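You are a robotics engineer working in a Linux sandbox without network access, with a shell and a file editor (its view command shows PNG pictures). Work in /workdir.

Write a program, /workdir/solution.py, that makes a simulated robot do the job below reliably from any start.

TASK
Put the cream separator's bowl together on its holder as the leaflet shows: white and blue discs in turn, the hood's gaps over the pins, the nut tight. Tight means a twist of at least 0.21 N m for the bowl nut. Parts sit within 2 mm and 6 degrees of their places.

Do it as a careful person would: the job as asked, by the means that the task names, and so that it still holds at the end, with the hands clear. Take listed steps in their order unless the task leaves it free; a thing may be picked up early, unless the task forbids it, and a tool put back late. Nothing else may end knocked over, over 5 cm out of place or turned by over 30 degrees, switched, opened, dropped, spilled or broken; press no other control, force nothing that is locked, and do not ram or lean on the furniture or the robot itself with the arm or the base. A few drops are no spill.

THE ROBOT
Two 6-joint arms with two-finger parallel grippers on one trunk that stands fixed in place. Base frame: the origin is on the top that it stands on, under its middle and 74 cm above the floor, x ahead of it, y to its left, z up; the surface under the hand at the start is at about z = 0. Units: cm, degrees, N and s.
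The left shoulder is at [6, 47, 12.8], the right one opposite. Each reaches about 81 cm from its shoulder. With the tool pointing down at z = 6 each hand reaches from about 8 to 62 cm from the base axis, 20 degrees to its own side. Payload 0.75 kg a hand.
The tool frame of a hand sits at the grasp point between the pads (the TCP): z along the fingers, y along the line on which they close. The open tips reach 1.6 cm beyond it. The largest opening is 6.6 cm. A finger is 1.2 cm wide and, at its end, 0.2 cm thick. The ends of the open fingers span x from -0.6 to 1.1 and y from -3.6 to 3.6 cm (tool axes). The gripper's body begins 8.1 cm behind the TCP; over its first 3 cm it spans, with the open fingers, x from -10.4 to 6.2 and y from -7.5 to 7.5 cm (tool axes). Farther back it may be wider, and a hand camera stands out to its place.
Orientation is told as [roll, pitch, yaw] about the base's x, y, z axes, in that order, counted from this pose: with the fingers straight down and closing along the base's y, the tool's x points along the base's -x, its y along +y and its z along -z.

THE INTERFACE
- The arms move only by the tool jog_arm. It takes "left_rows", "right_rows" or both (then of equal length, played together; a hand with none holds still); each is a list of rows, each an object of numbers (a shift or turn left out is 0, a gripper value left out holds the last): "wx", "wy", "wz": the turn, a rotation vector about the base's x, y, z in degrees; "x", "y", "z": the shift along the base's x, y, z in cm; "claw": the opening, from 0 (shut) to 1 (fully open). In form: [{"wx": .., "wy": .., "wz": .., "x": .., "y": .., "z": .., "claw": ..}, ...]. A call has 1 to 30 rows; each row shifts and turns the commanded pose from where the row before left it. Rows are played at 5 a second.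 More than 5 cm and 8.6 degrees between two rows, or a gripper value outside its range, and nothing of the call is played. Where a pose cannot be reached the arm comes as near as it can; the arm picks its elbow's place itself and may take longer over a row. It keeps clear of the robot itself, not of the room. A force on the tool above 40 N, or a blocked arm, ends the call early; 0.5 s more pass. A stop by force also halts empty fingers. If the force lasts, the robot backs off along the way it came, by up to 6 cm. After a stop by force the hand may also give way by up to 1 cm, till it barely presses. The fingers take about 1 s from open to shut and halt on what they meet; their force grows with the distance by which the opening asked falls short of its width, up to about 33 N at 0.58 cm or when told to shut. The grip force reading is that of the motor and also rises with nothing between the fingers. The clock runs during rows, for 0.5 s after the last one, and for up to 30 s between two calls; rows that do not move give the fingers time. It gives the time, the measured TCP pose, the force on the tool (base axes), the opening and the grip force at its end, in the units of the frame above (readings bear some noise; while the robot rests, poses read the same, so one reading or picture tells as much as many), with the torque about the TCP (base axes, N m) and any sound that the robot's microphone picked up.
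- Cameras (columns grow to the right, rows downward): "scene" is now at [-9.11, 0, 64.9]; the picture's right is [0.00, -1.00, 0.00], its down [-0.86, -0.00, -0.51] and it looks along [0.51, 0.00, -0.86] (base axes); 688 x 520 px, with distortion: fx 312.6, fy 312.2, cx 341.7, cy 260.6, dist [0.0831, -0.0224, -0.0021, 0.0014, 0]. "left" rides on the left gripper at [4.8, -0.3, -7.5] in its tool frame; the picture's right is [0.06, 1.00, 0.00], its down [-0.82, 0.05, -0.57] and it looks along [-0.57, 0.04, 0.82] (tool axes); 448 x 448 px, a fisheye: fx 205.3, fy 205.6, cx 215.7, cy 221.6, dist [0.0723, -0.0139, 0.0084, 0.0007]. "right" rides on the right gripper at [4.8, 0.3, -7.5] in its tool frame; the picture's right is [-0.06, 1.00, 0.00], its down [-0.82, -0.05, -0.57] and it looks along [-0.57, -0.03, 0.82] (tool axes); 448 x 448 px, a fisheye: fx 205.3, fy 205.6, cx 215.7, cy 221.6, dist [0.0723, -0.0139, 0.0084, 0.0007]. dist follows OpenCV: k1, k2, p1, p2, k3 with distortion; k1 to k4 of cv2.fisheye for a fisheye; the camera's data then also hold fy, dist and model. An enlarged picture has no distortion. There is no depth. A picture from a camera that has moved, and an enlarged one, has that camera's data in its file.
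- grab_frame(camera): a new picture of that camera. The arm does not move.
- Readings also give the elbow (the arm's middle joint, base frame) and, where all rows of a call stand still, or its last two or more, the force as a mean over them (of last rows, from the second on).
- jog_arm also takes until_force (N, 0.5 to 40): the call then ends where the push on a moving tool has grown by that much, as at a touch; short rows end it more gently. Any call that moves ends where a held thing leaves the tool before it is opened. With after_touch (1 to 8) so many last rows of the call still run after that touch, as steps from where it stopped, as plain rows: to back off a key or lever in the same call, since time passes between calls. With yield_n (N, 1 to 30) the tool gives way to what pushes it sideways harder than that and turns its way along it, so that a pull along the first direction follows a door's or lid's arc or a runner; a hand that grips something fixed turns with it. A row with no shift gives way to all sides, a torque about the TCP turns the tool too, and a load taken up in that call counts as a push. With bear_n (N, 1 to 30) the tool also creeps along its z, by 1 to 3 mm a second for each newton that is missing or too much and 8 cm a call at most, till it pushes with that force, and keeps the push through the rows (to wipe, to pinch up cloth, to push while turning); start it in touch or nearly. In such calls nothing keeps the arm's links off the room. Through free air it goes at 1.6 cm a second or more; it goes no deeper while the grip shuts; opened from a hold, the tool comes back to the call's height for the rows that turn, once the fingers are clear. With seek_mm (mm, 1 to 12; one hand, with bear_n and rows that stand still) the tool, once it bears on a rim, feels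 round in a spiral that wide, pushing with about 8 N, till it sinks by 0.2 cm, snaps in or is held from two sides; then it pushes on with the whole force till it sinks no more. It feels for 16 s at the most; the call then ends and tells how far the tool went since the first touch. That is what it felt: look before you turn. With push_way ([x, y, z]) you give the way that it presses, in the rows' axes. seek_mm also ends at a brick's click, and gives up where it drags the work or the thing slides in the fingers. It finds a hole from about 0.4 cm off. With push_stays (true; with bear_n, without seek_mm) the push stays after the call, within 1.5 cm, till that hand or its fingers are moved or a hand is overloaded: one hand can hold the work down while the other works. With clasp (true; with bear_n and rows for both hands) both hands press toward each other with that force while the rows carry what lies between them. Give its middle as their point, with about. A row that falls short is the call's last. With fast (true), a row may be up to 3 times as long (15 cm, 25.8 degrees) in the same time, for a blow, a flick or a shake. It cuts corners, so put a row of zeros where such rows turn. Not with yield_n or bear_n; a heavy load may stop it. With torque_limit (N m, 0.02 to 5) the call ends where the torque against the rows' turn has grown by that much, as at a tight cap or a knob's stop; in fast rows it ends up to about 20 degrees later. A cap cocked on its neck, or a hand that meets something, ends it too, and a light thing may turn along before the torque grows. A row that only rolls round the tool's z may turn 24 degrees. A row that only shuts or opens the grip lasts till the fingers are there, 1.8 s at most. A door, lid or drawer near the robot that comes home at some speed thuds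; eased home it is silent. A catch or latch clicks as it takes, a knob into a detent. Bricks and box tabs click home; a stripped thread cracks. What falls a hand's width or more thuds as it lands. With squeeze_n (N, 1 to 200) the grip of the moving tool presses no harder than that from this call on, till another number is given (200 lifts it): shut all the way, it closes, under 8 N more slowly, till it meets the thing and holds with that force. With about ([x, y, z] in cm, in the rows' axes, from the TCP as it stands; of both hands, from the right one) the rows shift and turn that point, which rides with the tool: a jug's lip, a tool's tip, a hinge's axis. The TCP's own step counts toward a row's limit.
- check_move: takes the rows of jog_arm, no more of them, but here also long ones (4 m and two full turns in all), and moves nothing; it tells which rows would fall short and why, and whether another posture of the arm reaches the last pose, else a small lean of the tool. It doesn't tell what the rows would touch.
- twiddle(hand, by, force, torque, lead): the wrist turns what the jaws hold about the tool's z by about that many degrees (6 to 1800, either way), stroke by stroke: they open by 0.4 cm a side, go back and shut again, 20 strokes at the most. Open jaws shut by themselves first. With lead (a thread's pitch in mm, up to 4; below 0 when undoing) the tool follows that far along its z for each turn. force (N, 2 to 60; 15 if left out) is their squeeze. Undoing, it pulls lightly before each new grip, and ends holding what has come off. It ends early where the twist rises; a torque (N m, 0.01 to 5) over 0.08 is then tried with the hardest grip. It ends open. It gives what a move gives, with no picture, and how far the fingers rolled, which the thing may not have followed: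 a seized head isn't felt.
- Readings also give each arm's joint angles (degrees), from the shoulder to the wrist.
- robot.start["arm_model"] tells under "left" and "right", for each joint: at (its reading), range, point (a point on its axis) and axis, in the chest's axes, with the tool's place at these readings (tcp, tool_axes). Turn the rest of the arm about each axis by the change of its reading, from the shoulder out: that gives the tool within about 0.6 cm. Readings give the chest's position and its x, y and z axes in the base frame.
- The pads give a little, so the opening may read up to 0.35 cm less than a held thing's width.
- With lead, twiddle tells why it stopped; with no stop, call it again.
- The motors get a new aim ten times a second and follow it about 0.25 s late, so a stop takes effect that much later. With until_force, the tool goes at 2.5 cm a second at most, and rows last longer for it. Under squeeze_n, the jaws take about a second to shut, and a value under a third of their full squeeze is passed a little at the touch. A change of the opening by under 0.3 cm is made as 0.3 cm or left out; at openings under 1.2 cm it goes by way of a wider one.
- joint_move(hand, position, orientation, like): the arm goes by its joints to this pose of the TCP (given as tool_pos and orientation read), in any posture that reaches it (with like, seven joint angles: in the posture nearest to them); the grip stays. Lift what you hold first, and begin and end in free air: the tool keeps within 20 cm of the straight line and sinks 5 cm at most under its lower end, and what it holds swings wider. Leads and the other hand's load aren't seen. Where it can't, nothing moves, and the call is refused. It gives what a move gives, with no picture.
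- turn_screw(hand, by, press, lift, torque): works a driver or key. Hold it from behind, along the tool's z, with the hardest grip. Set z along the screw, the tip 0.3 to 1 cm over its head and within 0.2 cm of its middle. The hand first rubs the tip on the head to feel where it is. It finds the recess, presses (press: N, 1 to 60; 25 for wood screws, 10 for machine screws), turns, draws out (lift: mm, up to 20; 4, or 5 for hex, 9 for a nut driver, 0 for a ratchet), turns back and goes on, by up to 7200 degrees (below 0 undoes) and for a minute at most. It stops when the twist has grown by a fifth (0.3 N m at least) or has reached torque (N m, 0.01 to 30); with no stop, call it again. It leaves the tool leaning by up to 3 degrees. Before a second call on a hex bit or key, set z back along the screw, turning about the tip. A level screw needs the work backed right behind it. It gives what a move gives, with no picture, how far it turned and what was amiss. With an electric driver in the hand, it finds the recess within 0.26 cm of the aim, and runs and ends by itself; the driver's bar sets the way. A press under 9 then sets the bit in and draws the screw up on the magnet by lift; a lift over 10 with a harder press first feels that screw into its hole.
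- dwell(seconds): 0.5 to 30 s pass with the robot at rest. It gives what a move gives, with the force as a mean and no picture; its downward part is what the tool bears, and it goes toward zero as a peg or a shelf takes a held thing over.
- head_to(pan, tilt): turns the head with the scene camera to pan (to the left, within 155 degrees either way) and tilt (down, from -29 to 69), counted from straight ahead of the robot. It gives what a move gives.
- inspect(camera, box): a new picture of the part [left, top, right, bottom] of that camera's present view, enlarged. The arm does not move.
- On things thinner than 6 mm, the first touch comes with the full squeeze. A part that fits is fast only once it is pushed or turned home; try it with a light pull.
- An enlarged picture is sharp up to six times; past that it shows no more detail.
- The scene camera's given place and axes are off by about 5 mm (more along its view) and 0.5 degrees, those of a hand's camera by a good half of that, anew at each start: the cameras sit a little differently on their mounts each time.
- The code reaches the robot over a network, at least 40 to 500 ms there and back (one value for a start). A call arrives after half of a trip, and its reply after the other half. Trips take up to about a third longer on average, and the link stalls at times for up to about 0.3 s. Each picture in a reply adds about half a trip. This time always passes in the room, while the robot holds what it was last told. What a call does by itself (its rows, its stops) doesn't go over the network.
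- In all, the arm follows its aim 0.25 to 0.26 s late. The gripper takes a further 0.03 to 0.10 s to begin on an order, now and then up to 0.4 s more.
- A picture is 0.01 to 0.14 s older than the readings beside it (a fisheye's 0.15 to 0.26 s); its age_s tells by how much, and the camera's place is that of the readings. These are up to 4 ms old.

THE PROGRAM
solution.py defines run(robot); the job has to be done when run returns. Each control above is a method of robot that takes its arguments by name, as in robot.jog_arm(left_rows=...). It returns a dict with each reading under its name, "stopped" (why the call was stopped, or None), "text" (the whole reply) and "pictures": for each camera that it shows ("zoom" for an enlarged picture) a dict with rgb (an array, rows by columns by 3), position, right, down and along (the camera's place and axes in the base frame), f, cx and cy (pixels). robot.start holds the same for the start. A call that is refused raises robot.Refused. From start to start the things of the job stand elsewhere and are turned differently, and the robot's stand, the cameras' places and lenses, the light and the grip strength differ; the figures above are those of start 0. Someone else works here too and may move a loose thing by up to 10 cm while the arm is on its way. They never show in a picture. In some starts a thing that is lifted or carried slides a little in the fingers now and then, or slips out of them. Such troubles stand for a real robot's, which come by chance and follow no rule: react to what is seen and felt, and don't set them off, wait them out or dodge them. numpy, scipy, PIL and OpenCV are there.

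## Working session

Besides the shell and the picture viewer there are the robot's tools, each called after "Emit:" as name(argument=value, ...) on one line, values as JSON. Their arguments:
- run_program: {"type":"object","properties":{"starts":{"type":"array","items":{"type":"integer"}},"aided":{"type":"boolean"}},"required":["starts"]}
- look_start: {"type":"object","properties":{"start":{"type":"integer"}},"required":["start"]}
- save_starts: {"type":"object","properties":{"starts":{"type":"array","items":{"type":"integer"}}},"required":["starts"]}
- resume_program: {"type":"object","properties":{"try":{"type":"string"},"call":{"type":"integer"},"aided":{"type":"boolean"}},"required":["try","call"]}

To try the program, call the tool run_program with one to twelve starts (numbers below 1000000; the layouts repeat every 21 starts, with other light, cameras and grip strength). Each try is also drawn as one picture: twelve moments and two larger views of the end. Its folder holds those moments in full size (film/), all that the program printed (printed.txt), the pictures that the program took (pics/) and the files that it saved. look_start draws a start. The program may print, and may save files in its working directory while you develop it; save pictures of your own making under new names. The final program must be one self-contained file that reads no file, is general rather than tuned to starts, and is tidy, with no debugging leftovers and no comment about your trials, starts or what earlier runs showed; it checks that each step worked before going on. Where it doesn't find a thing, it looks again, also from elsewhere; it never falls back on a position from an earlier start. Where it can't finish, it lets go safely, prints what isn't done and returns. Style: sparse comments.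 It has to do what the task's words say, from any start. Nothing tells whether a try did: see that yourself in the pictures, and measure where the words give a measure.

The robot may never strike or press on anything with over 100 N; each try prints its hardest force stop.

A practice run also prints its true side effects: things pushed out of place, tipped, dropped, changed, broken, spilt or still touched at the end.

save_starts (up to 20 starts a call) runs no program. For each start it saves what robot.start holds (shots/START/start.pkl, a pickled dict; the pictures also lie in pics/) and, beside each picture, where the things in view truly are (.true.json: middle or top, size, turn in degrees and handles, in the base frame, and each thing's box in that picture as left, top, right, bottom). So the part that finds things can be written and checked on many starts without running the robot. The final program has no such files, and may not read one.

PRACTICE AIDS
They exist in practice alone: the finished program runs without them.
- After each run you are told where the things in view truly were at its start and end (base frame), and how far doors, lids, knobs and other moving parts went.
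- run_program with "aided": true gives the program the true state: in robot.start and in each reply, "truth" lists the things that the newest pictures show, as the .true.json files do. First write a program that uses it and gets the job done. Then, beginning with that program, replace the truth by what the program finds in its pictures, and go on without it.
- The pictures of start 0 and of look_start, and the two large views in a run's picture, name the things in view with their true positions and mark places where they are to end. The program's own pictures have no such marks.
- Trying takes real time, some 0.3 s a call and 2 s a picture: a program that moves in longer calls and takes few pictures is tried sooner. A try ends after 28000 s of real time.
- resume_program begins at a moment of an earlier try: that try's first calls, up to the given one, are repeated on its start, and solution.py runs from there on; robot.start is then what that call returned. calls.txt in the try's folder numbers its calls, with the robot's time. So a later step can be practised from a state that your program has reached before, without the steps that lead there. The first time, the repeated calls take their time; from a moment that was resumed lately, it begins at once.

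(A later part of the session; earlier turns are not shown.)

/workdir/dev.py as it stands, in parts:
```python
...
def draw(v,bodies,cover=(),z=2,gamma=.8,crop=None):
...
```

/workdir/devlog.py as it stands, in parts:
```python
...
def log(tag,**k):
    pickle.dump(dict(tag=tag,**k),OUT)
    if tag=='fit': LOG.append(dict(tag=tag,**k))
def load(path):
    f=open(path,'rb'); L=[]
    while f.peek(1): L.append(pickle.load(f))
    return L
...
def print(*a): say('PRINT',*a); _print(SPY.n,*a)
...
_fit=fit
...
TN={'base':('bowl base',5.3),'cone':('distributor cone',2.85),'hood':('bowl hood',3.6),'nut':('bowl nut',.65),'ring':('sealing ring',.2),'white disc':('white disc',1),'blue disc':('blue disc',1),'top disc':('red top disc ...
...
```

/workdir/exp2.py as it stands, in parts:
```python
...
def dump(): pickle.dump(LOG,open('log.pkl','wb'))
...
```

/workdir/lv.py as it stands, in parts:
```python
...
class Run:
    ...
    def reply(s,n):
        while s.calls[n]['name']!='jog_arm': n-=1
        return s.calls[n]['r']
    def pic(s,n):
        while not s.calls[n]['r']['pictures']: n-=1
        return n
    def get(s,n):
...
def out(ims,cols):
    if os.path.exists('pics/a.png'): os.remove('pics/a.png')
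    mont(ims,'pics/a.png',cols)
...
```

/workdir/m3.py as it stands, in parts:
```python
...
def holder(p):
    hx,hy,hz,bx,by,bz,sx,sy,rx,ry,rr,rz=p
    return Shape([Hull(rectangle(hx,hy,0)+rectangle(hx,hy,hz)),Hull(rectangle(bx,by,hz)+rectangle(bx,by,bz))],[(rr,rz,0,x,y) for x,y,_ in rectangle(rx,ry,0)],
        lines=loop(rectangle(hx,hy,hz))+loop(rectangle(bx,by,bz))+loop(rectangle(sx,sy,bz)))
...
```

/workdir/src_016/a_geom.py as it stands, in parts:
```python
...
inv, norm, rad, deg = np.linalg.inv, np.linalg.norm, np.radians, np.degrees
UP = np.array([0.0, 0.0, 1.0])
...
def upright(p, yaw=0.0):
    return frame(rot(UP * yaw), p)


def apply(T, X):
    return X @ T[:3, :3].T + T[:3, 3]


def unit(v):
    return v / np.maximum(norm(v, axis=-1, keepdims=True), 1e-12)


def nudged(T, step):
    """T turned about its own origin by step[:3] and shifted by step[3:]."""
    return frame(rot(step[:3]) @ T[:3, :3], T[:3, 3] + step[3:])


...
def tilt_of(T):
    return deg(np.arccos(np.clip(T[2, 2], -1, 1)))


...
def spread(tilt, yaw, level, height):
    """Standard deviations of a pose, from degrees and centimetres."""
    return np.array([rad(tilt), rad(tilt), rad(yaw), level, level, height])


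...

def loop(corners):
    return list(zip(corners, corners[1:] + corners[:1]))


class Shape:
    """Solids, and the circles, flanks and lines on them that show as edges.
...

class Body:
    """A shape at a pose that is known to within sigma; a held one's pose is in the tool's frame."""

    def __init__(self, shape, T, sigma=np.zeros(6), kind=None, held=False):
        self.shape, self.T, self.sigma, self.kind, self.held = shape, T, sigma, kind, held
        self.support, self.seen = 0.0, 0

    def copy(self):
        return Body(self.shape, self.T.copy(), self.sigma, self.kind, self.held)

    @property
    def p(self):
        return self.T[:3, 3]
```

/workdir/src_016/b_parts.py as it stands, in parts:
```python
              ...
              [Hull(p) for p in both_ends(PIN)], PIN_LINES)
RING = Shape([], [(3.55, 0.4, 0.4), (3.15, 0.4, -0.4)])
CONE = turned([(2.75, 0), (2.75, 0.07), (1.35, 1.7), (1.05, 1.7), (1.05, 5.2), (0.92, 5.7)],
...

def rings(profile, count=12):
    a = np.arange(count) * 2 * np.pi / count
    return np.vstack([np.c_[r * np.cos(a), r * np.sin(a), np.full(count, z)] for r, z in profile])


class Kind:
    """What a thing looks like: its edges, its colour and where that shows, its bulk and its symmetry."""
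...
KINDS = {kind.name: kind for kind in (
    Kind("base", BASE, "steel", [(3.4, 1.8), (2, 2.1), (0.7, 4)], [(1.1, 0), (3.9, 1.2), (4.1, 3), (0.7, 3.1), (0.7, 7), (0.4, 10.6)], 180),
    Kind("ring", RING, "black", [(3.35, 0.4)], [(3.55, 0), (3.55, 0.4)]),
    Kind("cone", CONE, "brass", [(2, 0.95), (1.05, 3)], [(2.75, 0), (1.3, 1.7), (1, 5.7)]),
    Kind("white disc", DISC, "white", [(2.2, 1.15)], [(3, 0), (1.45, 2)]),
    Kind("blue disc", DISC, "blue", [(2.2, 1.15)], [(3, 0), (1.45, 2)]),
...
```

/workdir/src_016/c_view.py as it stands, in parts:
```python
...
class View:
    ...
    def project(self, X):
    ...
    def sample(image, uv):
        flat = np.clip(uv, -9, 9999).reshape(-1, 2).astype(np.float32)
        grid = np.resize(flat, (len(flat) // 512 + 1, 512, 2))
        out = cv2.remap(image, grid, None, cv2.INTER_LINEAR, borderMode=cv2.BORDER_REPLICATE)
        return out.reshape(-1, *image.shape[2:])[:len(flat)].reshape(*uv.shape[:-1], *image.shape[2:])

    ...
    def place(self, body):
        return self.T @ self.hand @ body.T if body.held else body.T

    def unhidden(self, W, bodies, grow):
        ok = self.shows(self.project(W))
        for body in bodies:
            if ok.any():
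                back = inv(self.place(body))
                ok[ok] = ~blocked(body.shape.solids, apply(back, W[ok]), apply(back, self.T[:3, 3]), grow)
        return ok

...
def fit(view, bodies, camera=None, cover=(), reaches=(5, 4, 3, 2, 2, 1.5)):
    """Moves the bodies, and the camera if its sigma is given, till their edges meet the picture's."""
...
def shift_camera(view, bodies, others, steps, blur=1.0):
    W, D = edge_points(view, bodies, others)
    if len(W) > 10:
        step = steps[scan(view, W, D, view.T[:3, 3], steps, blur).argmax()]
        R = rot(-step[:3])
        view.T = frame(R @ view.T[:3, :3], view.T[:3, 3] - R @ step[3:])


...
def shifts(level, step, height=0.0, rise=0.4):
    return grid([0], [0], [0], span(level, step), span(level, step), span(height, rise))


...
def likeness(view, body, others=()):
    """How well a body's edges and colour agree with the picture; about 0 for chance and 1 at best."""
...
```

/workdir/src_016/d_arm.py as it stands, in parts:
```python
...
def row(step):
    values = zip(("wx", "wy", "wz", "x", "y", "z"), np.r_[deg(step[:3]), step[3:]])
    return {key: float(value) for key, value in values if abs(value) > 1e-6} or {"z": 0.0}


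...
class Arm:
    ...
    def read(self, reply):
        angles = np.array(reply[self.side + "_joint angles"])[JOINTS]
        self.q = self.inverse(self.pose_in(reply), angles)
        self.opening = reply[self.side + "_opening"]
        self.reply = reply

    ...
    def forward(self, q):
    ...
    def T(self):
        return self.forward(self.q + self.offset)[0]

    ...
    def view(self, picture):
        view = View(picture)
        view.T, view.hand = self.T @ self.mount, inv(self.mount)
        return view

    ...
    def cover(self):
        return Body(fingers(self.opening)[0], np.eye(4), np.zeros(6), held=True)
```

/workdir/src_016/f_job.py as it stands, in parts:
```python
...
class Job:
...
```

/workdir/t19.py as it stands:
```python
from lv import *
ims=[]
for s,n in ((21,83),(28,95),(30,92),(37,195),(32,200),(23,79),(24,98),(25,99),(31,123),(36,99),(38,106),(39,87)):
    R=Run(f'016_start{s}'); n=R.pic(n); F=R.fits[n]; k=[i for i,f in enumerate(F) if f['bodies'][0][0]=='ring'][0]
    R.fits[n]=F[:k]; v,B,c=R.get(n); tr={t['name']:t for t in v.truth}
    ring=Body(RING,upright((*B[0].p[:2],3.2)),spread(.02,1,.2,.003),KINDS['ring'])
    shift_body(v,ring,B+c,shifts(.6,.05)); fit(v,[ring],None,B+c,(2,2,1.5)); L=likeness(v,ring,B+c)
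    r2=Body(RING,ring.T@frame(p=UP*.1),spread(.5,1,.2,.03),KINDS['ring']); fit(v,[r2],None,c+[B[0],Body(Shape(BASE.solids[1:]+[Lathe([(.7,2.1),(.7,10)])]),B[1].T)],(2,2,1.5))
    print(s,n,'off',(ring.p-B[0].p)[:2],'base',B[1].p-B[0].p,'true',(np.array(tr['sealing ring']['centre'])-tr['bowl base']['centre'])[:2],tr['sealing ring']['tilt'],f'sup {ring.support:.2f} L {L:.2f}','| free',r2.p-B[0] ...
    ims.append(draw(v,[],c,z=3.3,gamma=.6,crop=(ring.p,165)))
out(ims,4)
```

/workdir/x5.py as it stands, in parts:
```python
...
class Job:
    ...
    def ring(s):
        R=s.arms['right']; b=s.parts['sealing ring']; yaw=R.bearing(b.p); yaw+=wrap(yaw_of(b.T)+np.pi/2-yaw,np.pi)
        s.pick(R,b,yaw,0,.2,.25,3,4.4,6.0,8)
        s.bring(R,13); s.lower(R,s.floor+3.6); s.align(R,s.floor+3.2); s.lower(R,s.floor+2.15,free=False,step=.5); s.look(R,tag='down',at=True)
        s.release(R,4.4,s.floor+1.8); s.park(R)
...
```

```bash
cd /workdir && export OMP_NUM_THREADS=1 && grep -H "picked.*'ring" runs/016_*/log.txt | sed 's/  */ /g' | cut -c6-200; grep -h calibrated runs/016_start37/log.txt; cat > t25.py <<'E'
from lv import *
import glob,re
for d in sorted(glob.glob('runs/016_*')):
    run=d.split('/')[1]; R=Run(run); T=open(d+'/log.txt').read().split('\n')
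    for l in T:
        m=re.match(r'(\d+) \d+s sight 0.8 (ring|nut) .*err (\[.*\])',l)
        if m:
            n=int(m[1]); o=[]
            for j in range(n-2,n+5):
                c=R.calls[j]
                if c['name']=='jog_arm':
                    side=[k for k in c['k'] if 'rows' in k][0][:-5]; r=c['r']; o.append(f"z{r[side+'_tool_pos'][2]:.2f} F{r[side+'_wrist_force'][2]:.0f}"+(f" o{r[side+'_opening']}" if 'claw' in c['k'][side+'_rows'][0] else ''))
                    if 'claw' in c['k'][side+'_rows'][0]: break
                else: o.append('pic')
            p=np.array(r[side+'_tool_pos']); print(run[-2:],m[2],n,f'r{norm(p[:2]-(6,47 if side=="left" else -47)):.0f}',' | '.join(o))
E
python3 t25.py
```

```text
016_start21/log.txt:66 158s picked 5.47 ('ring s0.69 L0.89 [ 28.56 -47.89 4.99] y1 t1.1 true [27.8, -47.7, 5.6] err [ 0.76 -0.19 -0.41] y-79 t0', array([ 0.1 , -0.01, 1.63]))
016_start23/log.txt:63 128s picked 5.41 ('ring s0.59 L0.89 [ 28.2 -51.79 5.08] y-3 t0.9 true [27.3, -51.7, 5.4] err [ 0.9 -0.09 -0.12] y-90 t1', array([0.12, 0.08, 1.65]))
016_start24/log.txt:78 144s picked 5.38 ('ring s0.75 L0.86 [ 18.32 -40.21 4.57] y-0 t0.6 true [19.8, -39.6, 5.8] err [-1.49 -0.61 -1.03] y-116 t1', array([ 0.22, -0.04, 1.65]))
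016_start25/log.txt:68 133s picked 5.54 ('ring s0.68 L0.87 [ 28.26 -49.89 4.49] y0 t1.1 true [28.6, -49.9, 5.0] err [-0.33 0. -0.31] y-72 t0', array([ 0.02, -0.02, 1.84]))
016_start28/log.txt:72 137s picked 5.32 ('ring s0.60 L0.92 [ 28.34 -47.93 5.01] y2 t0.8 true [27.9, -47.9, 5.5] err [ 0.44 -0.03 -0.29] y-95 t0', array([ 0.04, -0.02, 1.63]))
016_start30/log.txt:72 148s picked 5.48 ('ring s0.74 L0.73 [ 30.23 -54.65 4.68] y0 t0.6 true [31.0, -54.9, 4.9] err [-0.77 0.25 -0.02] y-61 t1', array([-0.01, -0.04, 1.82]))
016_start31/log.txt:99 176s picked 5.54 ('ring s0.64 L0.78 [ 38.99 -37.08 4.93] y-5 t0.1 true [38.8, -37.3, 5.5] err [ 0.19 0.22 -0.37] y-108 t0', array([ 0.52, -0.05, 1.73]))
016_start32/log.txt:166 215s picked 5.1 ('ring s0.68 L0.83 [ 20.05 -56.33 4.85] y-0 t0.5 true [19.4, -56.9, 5.6] err [ 0.65 0.57 -0.55] y-105 t0', array([ 0.01, -0.04, 1.45]))
016_start36/log.txt:78 139s picked 5.22 ('ring s0.74 L0.90 [ 12.78 -32.61 4.68] y-4 t1.0 true [12.8, -32.8, 5.3] err [-0.02 0.19 -0.42] y-100 t1', array([0.2 , 0.01, 1.5 ]))
016_start37/log.txt:176 294s picked 5.25 ('ring s0.70 L0.86 [ 18.81 -56.49 4.5 ] y0 t3.6 true [19.3, -56.7, 5.2] err [-0.48 0.21 -0.5 ] y-63 t4', array([-0.08, -0.14, 1.61]))
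016_start38/log.txt:84 146s picked 5.16 ('ring s0.60 L0.88 [ 25.48 -47.82 5.1 ] y3 t0.9 true [25.7, -47.6, 5.5] err [-0.22 -0.22 -0.2 ] y-114 t0', array([-0.14, -0. , 1.53]))
016_start39/log.txt:71 137s picked 5.18 ('ring s0.63 L0.83 [ 29.71 -52.44 5.01] y7 t0.4 true [29.0, -52.3, 5.4] err [ 0.71 -0.14 -0.19] y-94 t0', array([-0.06, 0.01, 1.49]))
15 37s calibrated right [-1.86 -0.87  1.5   2.75 -0.69 -2.13] [('holder', 0.86, 235), ('board', 0.99, 193), ('board', 0.91, 65)] 90.3
20 57s calibrated left [-1.69 -2.24  3.66  6.44 -4.35 -0.05] [('holder', 0.81, 235), ('board', 1.0, 23), ('board', 0.84, 206)] 90.0
21 ring 62 r22 z7.07 F-1 | z2.60 F2 | pic | z2.83 F0 | z2.86 F1 o5.47
23 ring 59 r22 z6.55 F-0 | z2.56 F3 | pic | z2.61 F0 | z2.69 F2 o5.31
23 nut 440 r37 z6.82 F1 | z2.18 F3 | pic | z1.94 F2 | z1.95 F-3 | z2.02 F-3 | z2.09 F0 o2.97
24 ring 74 r16 z7.42 F1 | z2.28 F5 | pic | z2.62 F-2 | z2.71 F2 o5.38
24 nut 473 r42 z6.84 F3 | z2.90 F15 | pic | z2.46 F20 | z2.34 F20 | z2.29 F26 | z2.30 F16
24 nut 488 r43 z7.19 F-5 | z2.11 F6 | pic | z2.20 F1 | z2.27 F-2 | z2.27 F0 o2.98
25 ring 62 r23 z6.87 F0 | z2.86 F26 | pic | z2.89 F25 | z2.85 F33 | z2.85 F34 | z2.97 F0 o5.54
28 ring 67 r22 z6.79 F2 | z2.49 F2 | pic | z2.55 F-5 | z2.67 F-4 | z2.76 F-3 o5.29
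30 ring 66 r27 z6.59 F0 | z2.94 F22 | pic | z2.88 F21 | z2.87 F22 | z2.86 F28 | z2.96 F1 o5.48
31 ring 93 r35 z6.81 F-1 | z2.75 F8 | pic | z2.79 F3 | z2.77 F5 | z2.76 F8 | z2.87 F2 o5.51
31 nut 513 r17 z7.37 F-1 | z1.95 F11 | pic | z2.16 F-2 | z2.21 F2 o2.99
32 ring 100 r16 z6.97 F-4 | z2.83 F32 | pic | z2.81 F37 | z2.89 F8 | z2.86 F19 | z2.90 F17 o4.4
32 ring 123 r16 z7.05 F1 | z2.87 F36 | pic | z2.92 F8 | z2.92 F18 | z2.91 F17 o4.45
32 ring 161 r17 z6.92 F1 | z2.41 F4 | pic | z2.46 F-1 | z2.48 F-2 | z2.50 F1 o5.1
36 ring 72 r17 z7.16 F-2 | z2.94 F10 | pic | z2.91 F11 | z2.91 F14 | z2.91 F11 | z2.69 F10 o5.22
36 nut 448 r29 z6.85 F-1 | z2.06 F3 | pic | z1.89 F1 | z2.08 F-4 | z2.19 F-1 o2.97
37 ring 170 r17 z7.15 F-1 | z2.91 F24 | pic | z2.92 F19 | z2.90 F30 | z2.90 F30 | z2.89 F28 o5.25
38 ring 64 r20 z6.77 F-0 | z2.90 F19 | pic | z2.83 F24 | z2.84 F35 | z2.90 F8 | z2.87 F25
38 ring 78 r20 z6.69 F-1 | z2.46 F2 | pic | z2.57 F-1 | z2.73 F-2 | z2.62 F1 | z2.60 F2 o5.13
38 nut 630 r32 z6.74 F-1 | z2.18 F3 | pic | z1.98 F2 | z1.96 F-0 | z2.08 F-2 | z2.10 F-0 o2.96
38 nut 712 r51 z17.51 F2 | z14.98 F2 | pic | z14.97 F2 | z14.98 F0 o0.0
38 nut 745 r51 z16.69 F3 | z14.26 F2 | pic | z14.92 F2 | z14.92 F-2 o0.0
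38 nut 788 r51 z16.60 F2 | z14.14 F2 | pic | z14.15 F-2 | z14.16 F-0 o4.84
39 ring 67 r24 z6.71 F-3 | z2.77 F4 | pic | z2.61 F2 | z2.56 F5 o5.18
39 nut 422 r33 z6.81 F-1 | z2.19 F2 | pic | z2.01 F-2 | z2.02 F-0 o2.98
```

```bash
cd /workdir && export OMP_NUM_THREADS=1 && cat > t26.py <<'E'
from lv import *
ims=[]
for s,n in ((25,62),(30,66),(31,93),(37,170),(38,64),(21,62)):
    R=Run(f'016_start{s}'); v,B,c=R.get(n); ring=B[-1]
    r=R.reply(n); side=R.calls[R.pic(n)]['k']['camera']; tool=v.T@v.hand
    print(s,'ring foot in tool z',(inv(tool)@ring.T)[:3,3],'tilt',tilt_of(ring.T),'read z',r[side+'_tool_pos'][2],'F',r[side+'_wrist_force'][2])
    ims.append(draw(v,[ring] if len(ims)%2 else [],c,z=2.6,gamma=.55,crop=(ring.p,260)))
out(ims,3)
E
python3 t26.py
```

```text
25 ring foot in tool z [-0.04 -0.03  1.76] tilt 1.6326420358722482 read z 2.86 F 25.6
30 ring foot in tool z [-0.08  0.07  1.83] tilt 0.7405048766788903 read z 2.94 F 22.0
31 ring foot in tool z [0.36 0.04 1.59] tilt 0.7135435997513686 read z 2.75 F 8.2
37 ring foot in tool z [ 0.05 -0.04  1.73] tilt 1.0041791535869438 read z 2.91 F 23.7
38 ring foot in tool z [-0.07  0.09  1.84] tilt 0.6120744412358463 read z 2.9 F 18.6
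21 ring foot in tool z [0.05 0.24 1.38] tilt 0.9861836445791448 read z 2.6 F 2.4
```

View /workdir/pics/a.png

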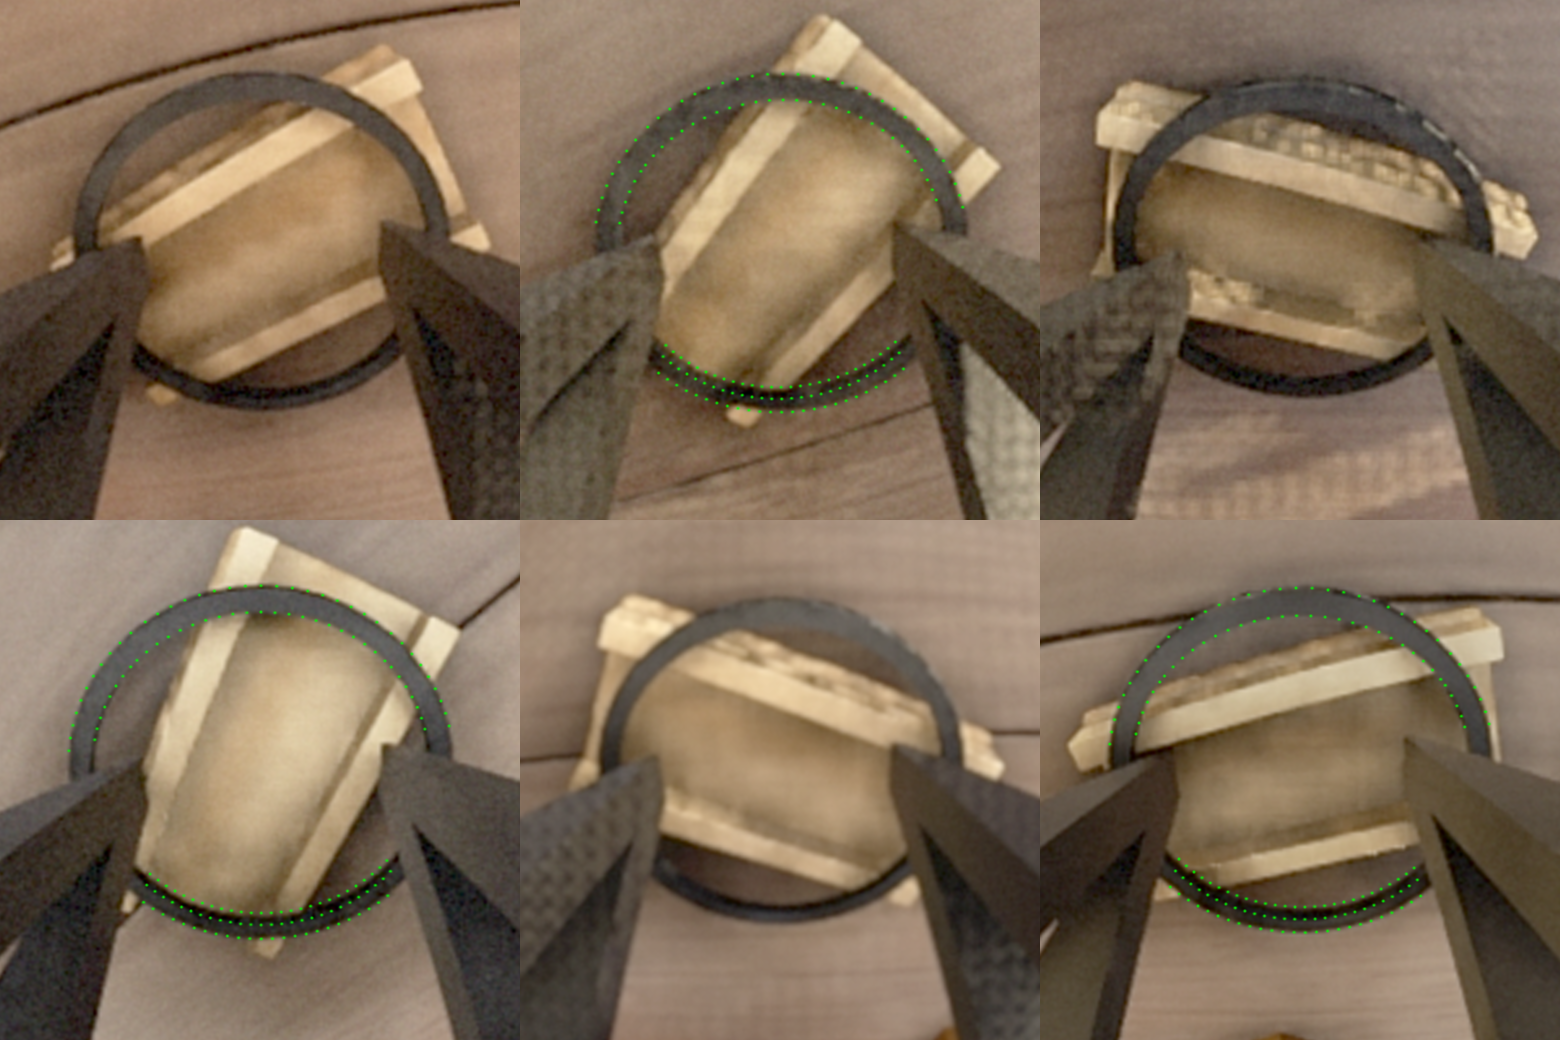

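```bash
cd /workdir && export OMP_NUM_THREADS=1 && python3 - <<'E'
import re
p='src/a_geom.py'; s=open(p).read()
s=s.replace('''class Body:
''','''class Torus(Shape):
    """A ring of round section that lies on the level 0."""

    def __init__(self, radius, cord):
        super().__init__([])
        self.radius, self.cord = radius, cord

    def edges(self, eye, f, pitch=3.0):
        n = int(np.clip(2 * np.pi * self.radius * f / norm(eye) / pitch, 8, 90))
        core = rings([(self.radius, self.cord)], n)
        D = np.cross(UP, core) / self.radius
        side = self.cord * unit(np.cross(D, core - eye))
        return np.r_[core + side, core - side], np.r_[D, D], np.repeat([0, 1], n)


class Body:
''')
s=s.replace('''def loop(corners):''','''def rings(profile, count=12):
    a = np.arange(count) * 2 * np.pi / count
    return np.vstack([np.c_[r * np.cos(a), r * np.sin(a), np.full(count, z)] for r, z in profile])


def loop(corners):''')
open(p,'w').write(s)
p='src/b_parts.py'; s=open(p).read()
s=s.replace('''def rings(profile, count=12):
    a = np.arange(count) * 2 * np.pi / count
    return np.vstack([np.c_[r * np.cos(a), r * np.sin(a), np.full(count, z)] for r, z in profile])


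''','')
s=s.replace("RING = Shape([], [(3.55, 0.4, 0.4), (3.15, 0.4, -0.4)])","RING = Torus(3.35, 0.2)")
open(p,'w').write(s)
E
cat > t26.py <<'E'
from lv import *
ims=[]
for s,n in ((25,62),(30,66),(31,93),(37,170),(38,64),(32,100),(36,72),(21,62),(23,59),(24,74),(28,67),(39,67)):
    R=Run(f'016_start{s}'); v,B,c=R.get(n); ring=B[-1]; o=[]
    r=R.reply(n); side=R.calls[R.pic(n)]['k']['camera']; tool=v.T@v.hand
    for Rr,cord in ((3.35,.2),(3.35,.18),(3.3,.2)):
        b=Body(Torus(Rr,cord),ring.T.copy(),spread(2,3,.6,.5),KINDS['ring']); fit(v,[b],None,c); p=(inv(tool)@b.T)[:3,3]
        o.append(f'{p} t{tilt_of(b.T):.1f} s{b.support:.2f} foot read {r[side+"_tool_pos"][2]-p[2]:.2f}')
    print(s,*o,'F',r[side+'_wrist_force'][2],sep=' | ')
E
python3 t26.py; python3 t19.py
```

```text
25 | [-0.03 -0.04  1.64] t1.6 s0.69 foot read 1.22 | [ 0.   -0.03  1.58] t1.8 s0.60 foot read 1.28 | [ 0.04 -0.03  1.52] t1.6 s0.72 foot read 1.34 | F | 25.6
30 | [-0.08  0.08  1.75] t3.0 s0.72 foot read 1.19 | [-0.06  0.08  1.71] t4.4 s0.64 foot read 1.23 | [-0.01  0.08  1.62] t2.7 s0.72 foot read 1.32 | F | 22.0
31 | [0.34 0.05 1.46] t0.3 s0.62 foot read 1.29 | [0.31 0.04 1.37] t0.9 s0.65 foot read 1.38 | [0.4  0.05 1.33] t0.4 s0.62 foot read 1.42 | F | 8.2
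37 | [ 0.06 -0.04  1.6 ] t1.7 s0.77 foot read 1.31 | [ 0.09 -0.04  1.58] t3.7 s0.58 foot read 1.33 | [ 0.13 -0.04  1.49] t1.9 s0.81 foot read 1.42 | F | 23.7
38 | [-0.07  0.08  1.72] t0.9 s0.80 foot read 1.18 | [-0.07  0.08  1.63] t1.2 s0.61 foot read 1.27 | [0.01 0.08 1.6 ] t0.8 s0.81 foot read 1.30 | F | 18.6
32 | [ 0.21 -0.07  1.76] t1.6 s0.68 foot read 1.07 | [ 0.24 -0.07  1.68] t1.7 s0.54 foot read 1.15 | [ 0.27 -0.07  1.64] t1.5 s0.72 foot read 1.19 | F | 32.2
36 | [0.45 0.01 1.57] t2.1 s0.63 foot read 1.37 | [0.44 0.02 1.54] t2.9 s0.62 foot read 1.40 | [0.51 0.01 1.45] t1.9 s0.64 foot read 1.49 | F | 9.8
21 | [0.05 0.24 1.23] t1.7 s0.66 foot read 1.37 | [0.04 0.25 1.14] t2.6 s0.67 foot read 1.46 | [0.12 0.24 1.12] t1.5 s0.64 foot read 1.48 | F | 2.4
23 | [ 0.02 -0.03  1.43] t0.7 s0.72 foot read 1.13 | [ 0.05 -0.03  1.35] t0.9 s0.48 foot read 1.21 | [ 0.08 -0.02  1.31] t0.7 s0.80 foot read 1.25 | F | 2.7
24 | [0.1  0.12 1.16] t2.0 s0.57 foot read 1.12 | [0.09 0.13 1.12] t2.9 s0.58 foot read 1.16 | [0.17 0.12 1.05] t1.7 s0.62 foot read 1.23 | F | 4.6
28 | [ 0.09 -0.06  1.33] t1.0 s0.69 foot read 1.16 | [ 0.12 -0.07  1.31] t2.1 s0.51 foot read 1.18 | [ 0.15 -0.06  1.2 ] t0.8 s0.78 foot read 1.29 | F | 2.3
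39 | [0.16 0.14 1.49] t0.7 s0.62 foot read 1.28 | [0.16 0.15 1.38] t1.3 s0.65 foot read 1.39 | [0.23 0.15 1.36] t0.7 s0.64 foot read 1.41 | F | 3.5
21 83 off [0.04 0.14] base [-0.03  0.03  1.41] true [0.  0.1] 0 sup 0.55 L 0.90 | free [0.02 0.18 3.29] 0.2 0.57
28 95 off [-0.24 -0.24] base [-0.03 -0.04  1.41] true [0.  0.1] 0 sup 0.51 L 0.88 | free [-0.26 -0.22  3.31] 0.1 0.56
30 92 off [-0.09 -0.09] base [-0.01 -0.01  1.41] true [-0.1  0. ] 0 sup 0.50 L 0.92 | free [-0.1  -0.1   3.28] 0.3 0.50
37 195 off [ 0.03 -0.02] base [-0.02 -0.01  1.41] true [ 0.1 -0.1] 0 sup 0.35 L 0.90 | free [ 0.13 -0.11  3.32] 0.1 0.65
32 200 off [-0.18 -0.24] base [0.03 0.02 1.4 ] true [-0.2 -0.1] 3 sup 0.62 L 0.89 | free [-0.21 -0.25  3.3 ] 0.1 0.63
23 79 off [-0.19  0.02] base [-0.01 -0.02  1.41] true [-0.2  0.1] 2 sup 0.56 L 0.85 | free [-0.19  0.06  3.28] 0.0 0.58
24 98 off [-0.1  -0.35] base [0.   0.01 1.41] true [-0.1  0. ] 0 sup 0.48 L 0.92 | free [-0.08 -0.36  3.31] 0.2 0.51
25 99 off [-0.06  0.09] base [ 0.04 -0.01  1.41] true [-0.1  0. ] 0 sup 0.49 L 0.91 | free [-0.09  0.1   3.29] 0.2 0.61
31 123 off [-0.12 -0.36] base [0.03 0.01 1.41] true [-0.1  0. ] 0 sup 0.37 L 0.94 | free [-0.1  -0.35  3.31] 0.1 0.35
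36 99 off [-0.07 -0.07] base [ 0.01 -0.01  1.41] true [-0.1  0. ] 0 sup 0.63 L 0.92 | free [-0.07 -0.09  3.26] 0.4 0.67
38 106 off [-0.24 -0.02] base [0.02 0.04 1.41] true [ 0.  -0.1] 0 sup 0.50 L 0.75 | free [-0.23 -0.04  3.32] 0.2 0.51
39 87 off [-0.22 -0.24] base [-0.02  0.02  1.4 ] true [-0.1  0. ] 0 sup 0.51 L 0.92 | free [-0.19 -0.25  3.31] 0.1 0.56
```

```bash
cd /workdir && export OMP_NUM_THREADS=1 && sed -i 's/RING = Torus(3.35, 0.2)/RING = Torus(3.3, 0.2)/; s/\[(3.35, 0.4)\], \[(3.55, 0), (3.55, 0.4)\]/[(3.3, 0.25)], [(3.5, 0), (3.5, 0.4)]/' src/b_parts.py && cat > t19.py <<'E'
from lv import *
ims=[]
for s,n in ((21,83),(28,95),(30,92),(37,195),(32,200),(23,79),(24,98),(25,99),(31,123),(36,99),(38,106),(39,87)):
    R=Run(f'016_start{s}'); n=R.pic(n); F=R.fits[n]; k=[i for i,f in enumerate(F) if f['bodies'][0][0]=='ring'][0]
    R.fits[n]=F[:k]; v,B,c=R.get(n); tr={t['name']:t for t in v.truth}
    ring=Body(RING,upright((*B[0].p[:2],3.2)),spread(0,0,.2,0),KINDS['ring'])
    core=apply(ring.T,rings([(3.3,.2)],60)); core=core[v.unhidden(core+UP*.2,B+c,.2)]; st=shifts(.6,.03)
    dark=v.sample(v.tone,v.project(core+st[:,None,3:])).mean((1,2)); ring.T=nudged(ring.T,st[dark.argmin()]); d0=(ring.p-B[0].p)[:2]
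    fit(v,[ring],None,B+c,(1.5,1.5)); L=likeness(v,ring,B+c)
    print(s,n,'dark',d0,'off',(ring.p-B[0].p)[:2],'base',B[1].p-B[0].p,'true',(np.array(tr['sealing ring']['centre'])-tr['bowl base']['centre'])[:2],tr['sealing ring']['tilt'],f'sup {ring.support:.2f} L {L:.2f}')
    ims.append(draw(v,B[1:],c,z=3.3,gamma=.6,crop=(ring.p,165)))
out(ims,4)
E
python3 t19.py
```

```text
21 83 dark [0.03 0.06] off [0.03 0.08] base [-0.03  0.03  1.41] true [0.  0.1] 0 sup 0.78 L 0.92
28 95 dark [-0.06  0.03] off [-0.03  0.07] base [-0.03 -0.04  1.41] true [0.  0.1] 0 sup 0.63 L 0.91
30 92 dark [-0.03 -0.12] off [-0.04 -0.16] base [-0.01 -0.01  1.41] true [-0.1  0. ] 0 sup 0.75 L 0.91
37 195 dark [ 0.   -0.12] off [-0.   -0.13] base [-0.02 -0.01  1.41] true [ 0.1 -0.1] 0 sup 0.85 L 0.89
32 200 dark [-0.18 -0.21] off [-0.15 -0.18] base [0.03 0.02 1.4 ] true [-0.2 -0.1] 3 sup 0.64 L 0.91
23 79 dark [-0.15  0.  ] off [-0.14  0.06] base [-0.01 -0.02  1.41] true [-0.2  0.1] 2 sup 0.62 L 0.87
24 98 dark [-0.06 -0.06] off [-0.12 -0.04] base [0.   0.01 1.41] true [-0.1  0. ] 0 sup 0.53 L 0.90
25 99 dark [-0.06  0.  ] off [-0.07  0.02] base [ 0.04 -0.01  1.41] true [-0.1  0. ] 0 sup 0.84 L 0.91
31 123 dark [ 0.   -0.09] off [-0.01 -0.06] base [0.03 0.01 1.41] true [-0.1  0. ] 0 sup 0.78 L 0.90
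36 99 dark [-0.09 -0.12] off [-0.09 -0.11] base [ 0.01 -0.01  1.41] true [-0.1  0. ] 0 sup 0.93 L 0.94
38 106 dark [ 0.03 -0.06] off [-0.01 -0.09] base [0.02 0.04 1.41] true [ 0.  -0.1] 0 sup 0.71 L 0.90
39 87 dark [-0.09  0.06] off [-0.11  0.1 ] base [-0.02  0.02  1.4 ] true [-0.1  0. ] 0 sup 0.57 L 0.89
```

```bash
cd /workdir && export OMP_NUM_THREADS=1 && cat > rp2.py <<'E'
import sys,glob,pickle,os
src,runname='src_016',sys.argv[1]
os.makedirs('/tmp/rp'+runname,exist_ok=True); os.chdir('/tmp/rp'+runname)
for f in sorted(glob.glob(f'/workdir/{src}/[a-f]_*.py'))+['/workdir/devlog.py']: exec(compile(open(f).read(),f,'exec'))
REPLAY=(runname,9999)
class Stop(BaseException): pass
class Rb:
    start={}
    class Refused(Exception): pass
    def __getattr__(s,n):
        def g(**k): raise Stop
        return g
_w=Job.watch; RES=[]
VAR=[spread(.2,.2,.12,.08),spread(.2,.2,.12,.03),spread(.2,.2,.12,.015),spread(.08,.08,.05,.015),spread(.05,.05,.12,.015),None]
def watch(s,arm,part=None,turn=0):
    n0=SPY.n; r=_w(s,arm,part,turn); view=r[0]
    if arm.held:
        truth=SPY.old[n0]['r']['truth']; name,h=TN[arm.held.kind.name]; keep=view.T.copy(); row=[]
        hold=[t for t in SPY.start['truth'] if 'holder' in t['name']][0]['centre']
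        for sg in VAR:
            view.T=arm.forward(arm.q+arm.usual_offset)[0]@arm.mount; marks=[b.copy() for b in (s.room.holder,*s.room.stack)]; cover=[arm.cover(),arm.held]
            if sg is not None:
                shift_camera(view,marks,marks+cover,shifts(.8,.05,.32 if sg[5]>.05 else 0,.16),.8); _fit(view,marks,sg,cover,(3,2,2,1.5))
            c=apply(view.place(arm.held),UP*h); ts=[t for t in truth if t['name']==name]
            if not ts: break
            t=min(ts,key=lambda t:norm(c-t['centre'])); row.append((c-s.room.holder.p)-(np.array(t['centre'])-np.array(hold)*(1,1,0)))
        else: RES.append((runname,n0,arm.held.kind.name,c[2]-h,np.array(row)))
        view.T=keep
    return r
Job.watch=watch
try: run(Rb())
except Stop: pass
pickle.dump(RES,open(f'/tmp/res_{runname}.pkl','wb'))
E
(for s in 23 24 38; do python3 rp2.py 016_start$s; done > /tmp/o1 2>&1 &  for s in 31 36 39; do python3 rp2.py 016_start$s; done > /tmp/o2 2>&1; wait); tail -n 3 /tmp/o1 /tmp/o2; cat > t27.py <<'E'
import pickle,glob,numpy as np
np.set_printoptions(precision=2,suppress=True,linewidth=170)
R=[r for f in glob.glob('/tmp/res_*.pkl') for r in pickle.load(open(f,'rb'))]
for k in ('base','ring','cone','white disc','blue disc','top disc','hood','nut'):
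  for hi in (1,0):
    a=np.array([r[4] for r in R if r[2]==k and (r[3]>10)==hi])
    if len(a): print(k,'hi' if hi else 'lo',len(a),'lat',np.sqrt((a[...,:2]**2).sum(2).mean(0)),'zmean',a[...,2].mean(0),'zstd',a[...,2].std(0))
E
python3 t27.py
```

```text
==> /tmp/o1 <==
IndexError: list index out of range

end: 38 calls 85s cpu 12

==> /tmp/o2 <==
IndexError: list index out of range

end: 40 calls 89s cpu 11
```

```bash
cd /workdir && export OMP_NUM_THREADS=1 && python3 - <<'E'
from lv import *
R=Run('016_start23'); print([(t['name'],t['centre']) for t in R.L[0]['r']['truth']])
print([(n,[(t['name'],t['centre']) for t in l['r'].get('truth') or [] if 'base' in t['name']]) for n,l in R.calls.items() if 45<n<60 and l['r']['pictures']])
E
```

```text
[('bowl base', [14.4, 30.0, 5.5]), ('sealing ring', [27.5, -51.9, 1.5]), ('distributor cone', [13.3, 8.2, 2.9]), ('white disc', [28.2, 8.8, 3.0]), ('blue disc', [20.6, -36.9, 3.0]), ('white disc', [37.4, 9.3, 3.0]), ('blue disc', [27.6, 18.0, 3.0]), ('white disc', [20.1, -27.7, 3.0]), ('blue disc', [28.8, -18.1, 3.0]), ('white disc', [19.6, -18.6, 3.0]), ('blue disc', [27.1, 27.1, 3.0]), ('white disc', [36.8, 18.5, 3.0]), ('red top disc', [29.3, -27.3, 3.7]), ('bowl hood', [41.2, -25.3, 3.6]), ('bowl nut', [42.8, -42.6, 0.7]), ('drying board', [32.2, 18.2, 2.3])]
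[(49, [('bowl base', [26.5, -5.1, 6.7])]), (50, [('bowl base', [26.5, -5.1, 6.7])]), (55, [('bowl base', [26.5, -5.1, 6.7])]), (59, [('bowl base', [26.5, -5.1, 6.7])])]
```

```bash
cd /workdir && export OMP_NUM_THREADS=1 && python3 - <<'E'
s=open('rp2.py').read()
s=s.replace("hold=[t for t in SPY.start['truth'] if 'holder' in t['name']][0]['centre']","hold=[round((s.room.holder.p[0]-1.5)/5)*5+1.5,round(s.room.holder.p[1]/5)*5,0]")
open('rp2.py','w').write(s)
E
(for s in 23 24 38; do python3 rp2.py 016_start$s; done > /tmp/o1 2>&1 &  for s in 31 36 39; do python3 rp2.py 016_start$s; done > /tmp/o2 2>&1; wait); tail -n 2 /tmp/o1 /tmp/o2; python3 t27.py
```

```text
==> /tmp/o1 <==
935 Not done: nut (the nut is not where it was seen)
end: 936 calls 1369s cpu 348

==> /tmp/o2 <==
end: 611 calls 933s cpu 78
end: 585 calls 931s cpu 81
base lo 24 lat [0.17 0.18 0.18 0.17 0.18 0.13] zmean [-0.07 -0.05 -0.05 -0.05 -0.05 -0.05] zstd [0.1  0.12 0.12 0.12 0.12 0.12]
ring hi 12 lat [0.13 0.13 0.12 0.13 0.14 0.13] zmean [-0.28 -0.35 -0.36 -0.36 -0.36 -0.36] zstd [0.06 0.14 0.16 0.17 0.17 0.17]
ring lo 26 lat [0.11 0.11 0.12 0.12 0.12 0.11] zmean [-0.16 -0.35 -0.36 -0.37 -0.37 -0.38] zstd [0.08 0.18 0.19 0.19 0.19 0.2 ]
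cone hi 17 lat [0.14 0.14 0.14 0.14 0.14 0.14] zmean [ 0.07 -0.12 -0.12 -0.12 -0.12 -0.11] zstd [0.16 0.08 0.08 0.08 0.08 0.08]
cone lo 6 lat [0.12 0.12 0.12 0.12 0.12 0.11] zmean [-0.   -0.06 -0.07 -0.09 -0.1  -0.12] zstd [0.06 0.08 0.08 0.07 0.08 0.08]
white disc hi 80 lat [0.15 0.14 0.14 0.12 0.12 0.11] zmean [ 0.   -0.1  -0.1  -0.11 -0.1  -0.11] zstd [0.14 0.08 0.09 0.09 0.09 0.09]
white disc lo 30 lat [0.11 0.12 0.12 0.12 0.12 0.14] zmean [-0.01 -0.05 -0.05 -0.06 -0.07 -0.08] zstd [0.07 0.1  0.1  0.11 0.11 0.12]
blue disc hi 67 lat [0.13 0.13 0.13 0.11 0.12 0.11] zmean [-0.14 -0.16 -0.16 -0.15 -0.15 -0.15] zstd [0.14 0.1  0.1  0.1  0.11 0.11]
blue disc lo 24 lat [0.1  0.12 0.12 0.12 0.12 0.13] zmean [-0.08 -0.13 -0.14 -0.16 -0.16 -0.17] zstd [0.07 0.13 0.14 0.15 0.15 0.15]
top disc hi 14 lat [0.15 0.15 0.15 0.14 0.14 0.12] zmean [-0.25 -0.23 -0.23 -0.23 -0.23 -0.22] zstd [0.08 0.07 0.08 0.08 0.09 0.09]
top disc lo 6 lat [0.1  0.1  0.1  0.1  0.1  0.11] zmean [-0.08 -0.19 -0.21 -0.21 -0.21 -0.22] zstd [0.05 0.08 0.08 0.09 0.09 0.09]
hood hi 18 lat [0.21 0.21 0.21 0.21 0.23 0.16] zmean [-0.19 -0.08 -0.08 -0.08 -0.07 -0.07] zstd [0.15 0.11 0.11 0.11 0.11 0.11]
hood lo 58 lat [0.21 0.24 0.24 0.23 0.24 0.24] zmean [-0.1  -0.04 -0.03 -0.04 -0.03 -0.03] zstd [0.17 0.09 0.09 0.09 0.1  0.1 ]
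nut hi 27 lat [0.16 0.16 0.16 0.16 0.17 0.13] zmean [-0.24 -0.24 -0.25 -0.25 -0.25 -0.25] zstd [0.19 0.12 0.12 0.12 0.12 0.13]
```

```bash
cd /workdir && cat >> t27.py <<'E'
for k in ('hood','top disc','nut','base'):
  for run in sorted({r[0] for r in R}):
    a=np.array([r[4] for r in R if r[2]==k and r[0]==run and (r[3]<10 or k=='nut')])
    if len(a): print(k,run,len(a),'fit',a[:,0].mean(0),a[:,0].std(0),'none',a[:,-1].mean(0),a[:,-1].std(0))
E
python3 t27.py | tail -24; grep -h "grip hood" runs/016_start{23,24,31,36,38,39}/log.txt | awk 'NR%2==0'
```

```text
hood 016_start23 4 fit [-0.08  0.07 -0.19] [0.03 0.01 0.06] none [ 0.03 -0.16 -0.07] [0.02 0.03 0.04]
hood 016_start24 5 fit [-0.06  0.03 -0.2 ] [0.05 0.05 0.06] none [-0.13 -0.21  0.01] [0.04 0.03 0.04]
hood 016_start31 6 fit [-0.14  0.   -0.11] [0.06 0.11 0.12] none [-0.11  0.02 -0.26] [0.03 0.07 0.03]
hood 016_start36 4 fit [ 0.03 -0.1  -0.15] [0.02 0.04 0.09] none [-0.01 -0.09  0.  ] [0.02 0.02 0.02]
hood 016_start38 36 fit [-0.17 -0.16 -0.04] [0.08 0.06 0.17] none [-0.26  0.09  0.01] [0.03 0.04 0.03]
hood 016_start39 3 fit [-0.07 -0.04 -0.32] [0.03 0.05 0.18] none [-0.06  0.   -0.2 ] [0.01 0.06 0.03]
top disc 016_start23 1 fit [-0.    0.09 -0.14] [0. 0. 0.] none [ 0.01  0.05 -0.17] [0. 0. 0.]
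top disc 016_start24 1 fit [-0.03 -0.03 -0.09] [0. 0. 0.] none [-0.11 -0.11 -0.09] [0. 0. 0.]
top disc 016_start31 1 fit [-0.09 -0.03  0.03] [0. 0. 0.] none [ 0.01 -0.03 -0.29] [0. 0. 0.]
top disc 016_start36 1 fit [ 0.05 -0.13 -0.08] [0. 0. 0.] none [-0.01 -0.06 -0.17] [0. 0. 0.]
top disc 016_start38 1 fit [-0.12 -0.01 -0.08] [0. 0. 0.] none [-0.15  0.11 -0.22] [0. 0. 0.]
top disc 016_start39 1 fit [ 0.04  0.01 -0.11] [0. 0. 0.] none [ 0.02  0.12 -0.37] [0. 0. 0.]
nut 016_start23 5 fit [ 0.02  0.09 -0.23] [0.06 0.06 0.1 ] none [ 0.04  0.11 -0.21] [0.04 0.04 0.09]
nut 016_start24 5 fit [-0.12  0.11 -0.15] [0.06 0.06 0.04] none [-0.15 -0.13 -0.16] [0.05 0.05 0.04]
nut 016_start31 3 fit [-0.05  0.06 -0.09] [0.06 0.09 0.08] none [-0.02  0.12 -0.33] [0.04 0.01 0.09]
nut 016_start36 3 fit [ 0.06 -0.07 -0.08] [0.06 0.05 0.03] none [-0.06  0.02 -0.05] [0.04 0.02 0.04]
nut 016_start38 8 fit [-0.15 -0.09 -0.47] [0.04 0.07 0.16] none [-0.06  0.04 -0.29] [0.03 0.03 0.04]
nut 016_start39 3 fit [-0.17 -0.04 -0.11] [0.04 0.04 0.03] none [-0.05 -0.04 -0.45] [0.03 0.05 0.03]
base 016_start23 4 fit [ 0.17 -0.17 -0.12] [0.02 0.05 0.03] none [ 0.16 -0.02  0.16] [0.02 0.05 0.04]
base 016_start24 3 fit [-0.01 -0.15 -0.16] [0.01 0.04 0.02] none [-0.14 -0.05 -0.19] [0.05 0.02 0.04]
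base 016_start31 4 fit [-0.09  0.08  0.  ] [0.03 0.02 0.08] none [-0.08 -0.02 -0.17] [0.03 0.02 0.01]
base 016_start36 5 fit [ 0.01 -0.09  0.  ] [0.02 0.09 0.13] none [-0.05 -0.11 -0.11] [0.03 0.03 0.04]
base 016_start38 4 fit [-0.07 -0.08 -0.09] [0.03 0.13 0.04] none [-0.08 -0.   -0.06] [0.05 0.04 0.03]
base 016_start39 4 fit [ 0.03 -0.18 -0.13] [0.04 0.03 0.04] none [ 0.06 -0.11  0.03] [0.03 0.03 0.02]
397 589s grip hood right twist -13 lean 20
412 590s grip hood right twist 29 lean 20
453 679s grip hood right twist 45 lean 20
409 585s grip hood right twist -9 lean 20
458 642s grip hood right twist -39 lean 30
381 586s grip hood right twist -6 lean 20
```

```bash
cd /workdir && export OMP_NUM_THREADS=1 && python3 - <<'E'
s=open('rp2.py').read()
s=s.replace("VAR=[spread(.2,.2,.12,.08),spread(.2,.2,.12,.03),spread(.2,.2,.12,.015),spread(.08,.08,.05,.015),spread(.05,.05,.12,.015),None]",
"VAR=[(.8,.32,spread(.2,.2,.12,.08)),(.8,0,spread(.2,.2,.12,.08)),(0,0,spread(.2,.2,.12,.08)),(0,0,spread(.1,.1,.05,.05)),(0,0,spread(.05,.05,.03,.03)),(0,0,spread(.03,.03,.015,.02)),None]")
s=s.replace("shift_camera(view,marks,marks+cover,shifts(.8,.05,.32 if sg[5]>.05 else 0,.16),.8); _fit(view,marks,sg,cover,(3,2,2,1.5))","sg[0] and shift_camera(view,marks,marks+cover,shifts(.8,.05,sg[1],.16),.8); _fit(view,marks,sg[2],cover,(3,2,2,1.5))")
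s=s.replace("REPLAY=(runname,9999)","REPLAY=(runname,690)")
open('rp2.py','w').write(s)
E
(for s in 23 24 38; do python3 rp2.py 016_start$s; done > /tmp/o1 2>&1 &  for s in 31 36 39 25; do python3 rp2.py 016_start$s; done > /tmp/o2 2>&1; wait); python3 t27.py | head -16
```

```text
base lo 27 lat [0.17 0.17 0.15 0.14 0.14 0.14 0.13] zmean [-0.05 -0.07 -0.07 -0.05 -0.05 -0.04 -0.04] zstd [0.13 0.1  0.11 0.11 0.12 0.12 0.12]
ring hi 13 lat [0.12 0.12 0.12 0.12 0.12 0.12 0.13] zmean [-0.28 -0.32 -0.32 -0.33 -0.35 -0.36 -0.35] zstd [0.06 0.07 0.07 0.1  0.15 0.16 0.17]
ring lo 33 lat [0.11 0.11 0.1  0.1  0.1  0.1  0.1 ] zmean [-0.14 -0.29 -0.31 -0.31 -0.32 -0.33 -0.34] zstd [0.08 0.18 0.19 0.19 0.19 0.19 0.19]
cone hi 20 lat [0.14 0.15 0.14 0.13 0.12 0.12 0.13] zmean [ 0.06 -0.16 -0.16 -0.14 -0.12 -0.11 -0.1 ] zstd [0.15 0.12 0.11 0.08 0.07 0.07 0.07]
cone lo 7 lat [0.13 0.12 0.13 0.13 0.13 0.12 0.1 ] zmean [-0.01 -0.02 -0.06 -0.07 -0.07 -0.08 -0.08] zstd [0.05 0.09 0.13 0.12 0.11 0.1  0.11]
white disc hi 89 lat [0.15 0.15 0.13 0.11 0.1  0.1  0.1 ] zmean [ 0.01 -0.08 -0.09 -0.09 -0.09 -0.1  -0.09] zstd [0.14 0.11 0.1  0.09 0.1  0.1  0.1 ]
white disc lo 33 lat [0.11 0.12 0.12 0.12 0.13 0.13 0.14] zmean [-0.01 -0.03 -0.04 -0.05 -0.05 -0.05 -0.06] zstd [0.07 0.09 0.11 0.11 0.11 0.11 0.12]
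blue disc hi 83 lat [0.16 0.16 0.12 0.11 0.1  0.09 0.1 ] zmean [-0.14 -0.19 -0.17 -0.16 -0.15 -0.14 -0.14] zstd [0.15 0.1  0.12 0.11 0.11 0.11 0.11]
blue disc lo 29 lat [0.13 0.13 0.12 0.12 0.12 0.12 0.13] zmean [-0.09 -0.11 -0.13 -0.14 -0.14 -0.14 -0.15] zstd [0.07 0.12 0.12 0.13 0.14 0.14 0.15]
top disc hi 14 lat [0.15 0.15 0.13 0.12 0.12 0.11 0.12] zmean [-0.25 -0.26 -0.28 -0.25 -0.24 -0.23 -0.22] zstd [0.08 0.04 0.06 0.08 0.09 0.09 0.09]
top disc lo 6 lat [0.1  0.1  0.09 0.09 0.1  0.11 0.11] zmean [-0.08 -0.14 -0.14 -0.16 -0.2  -0.21 -0.22] zstd [0.05 0.05 0.06 0.08 0.09 0.1  0.09]
hood hi 18 lat [0.21 0.21 0.2  0.19 0.17 0.16 0.16] zmean [-0.19 -0.09 -0.1  -0.09 -0.08 -0.07 -0.07] zstd [0.15 0.1  0.1  0.1  0.11 0.11 0.11]
hood lo 58 lat [0.21 0.23 0.22 0.22 0.23 0.24 0.24] zmean [-0.1  -0.05 -0.04 -0.04 -0.04 -0.03 -0.03] zstd [0.17 0.08 0.09 0.09 0.1  0.1  0.1 ]
nut hi 27 lat [0.16 0.16 0.13 0.14 0.13 0.13 0.13] zmean [-0.24 -0.21 -0.21 -0.23 -0.24 -0.24 -0.25] zstd [0.19 0.1  0.1  0.11 0.12 0.12 0.13]
hood 016_start23 4 fit [-0.08  0.07 -0.19] [0.03 0.01 0.06] none [ 0.03 -0.16 -0.07] [0.02 0.03 0.04]
hood 016_start24 5 fit [-0.06  0.03 -0.2 ] [0.05 0.05 0.06] none [-0.13 -0.21  0.01] [0.04 0.03 0.04]
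```

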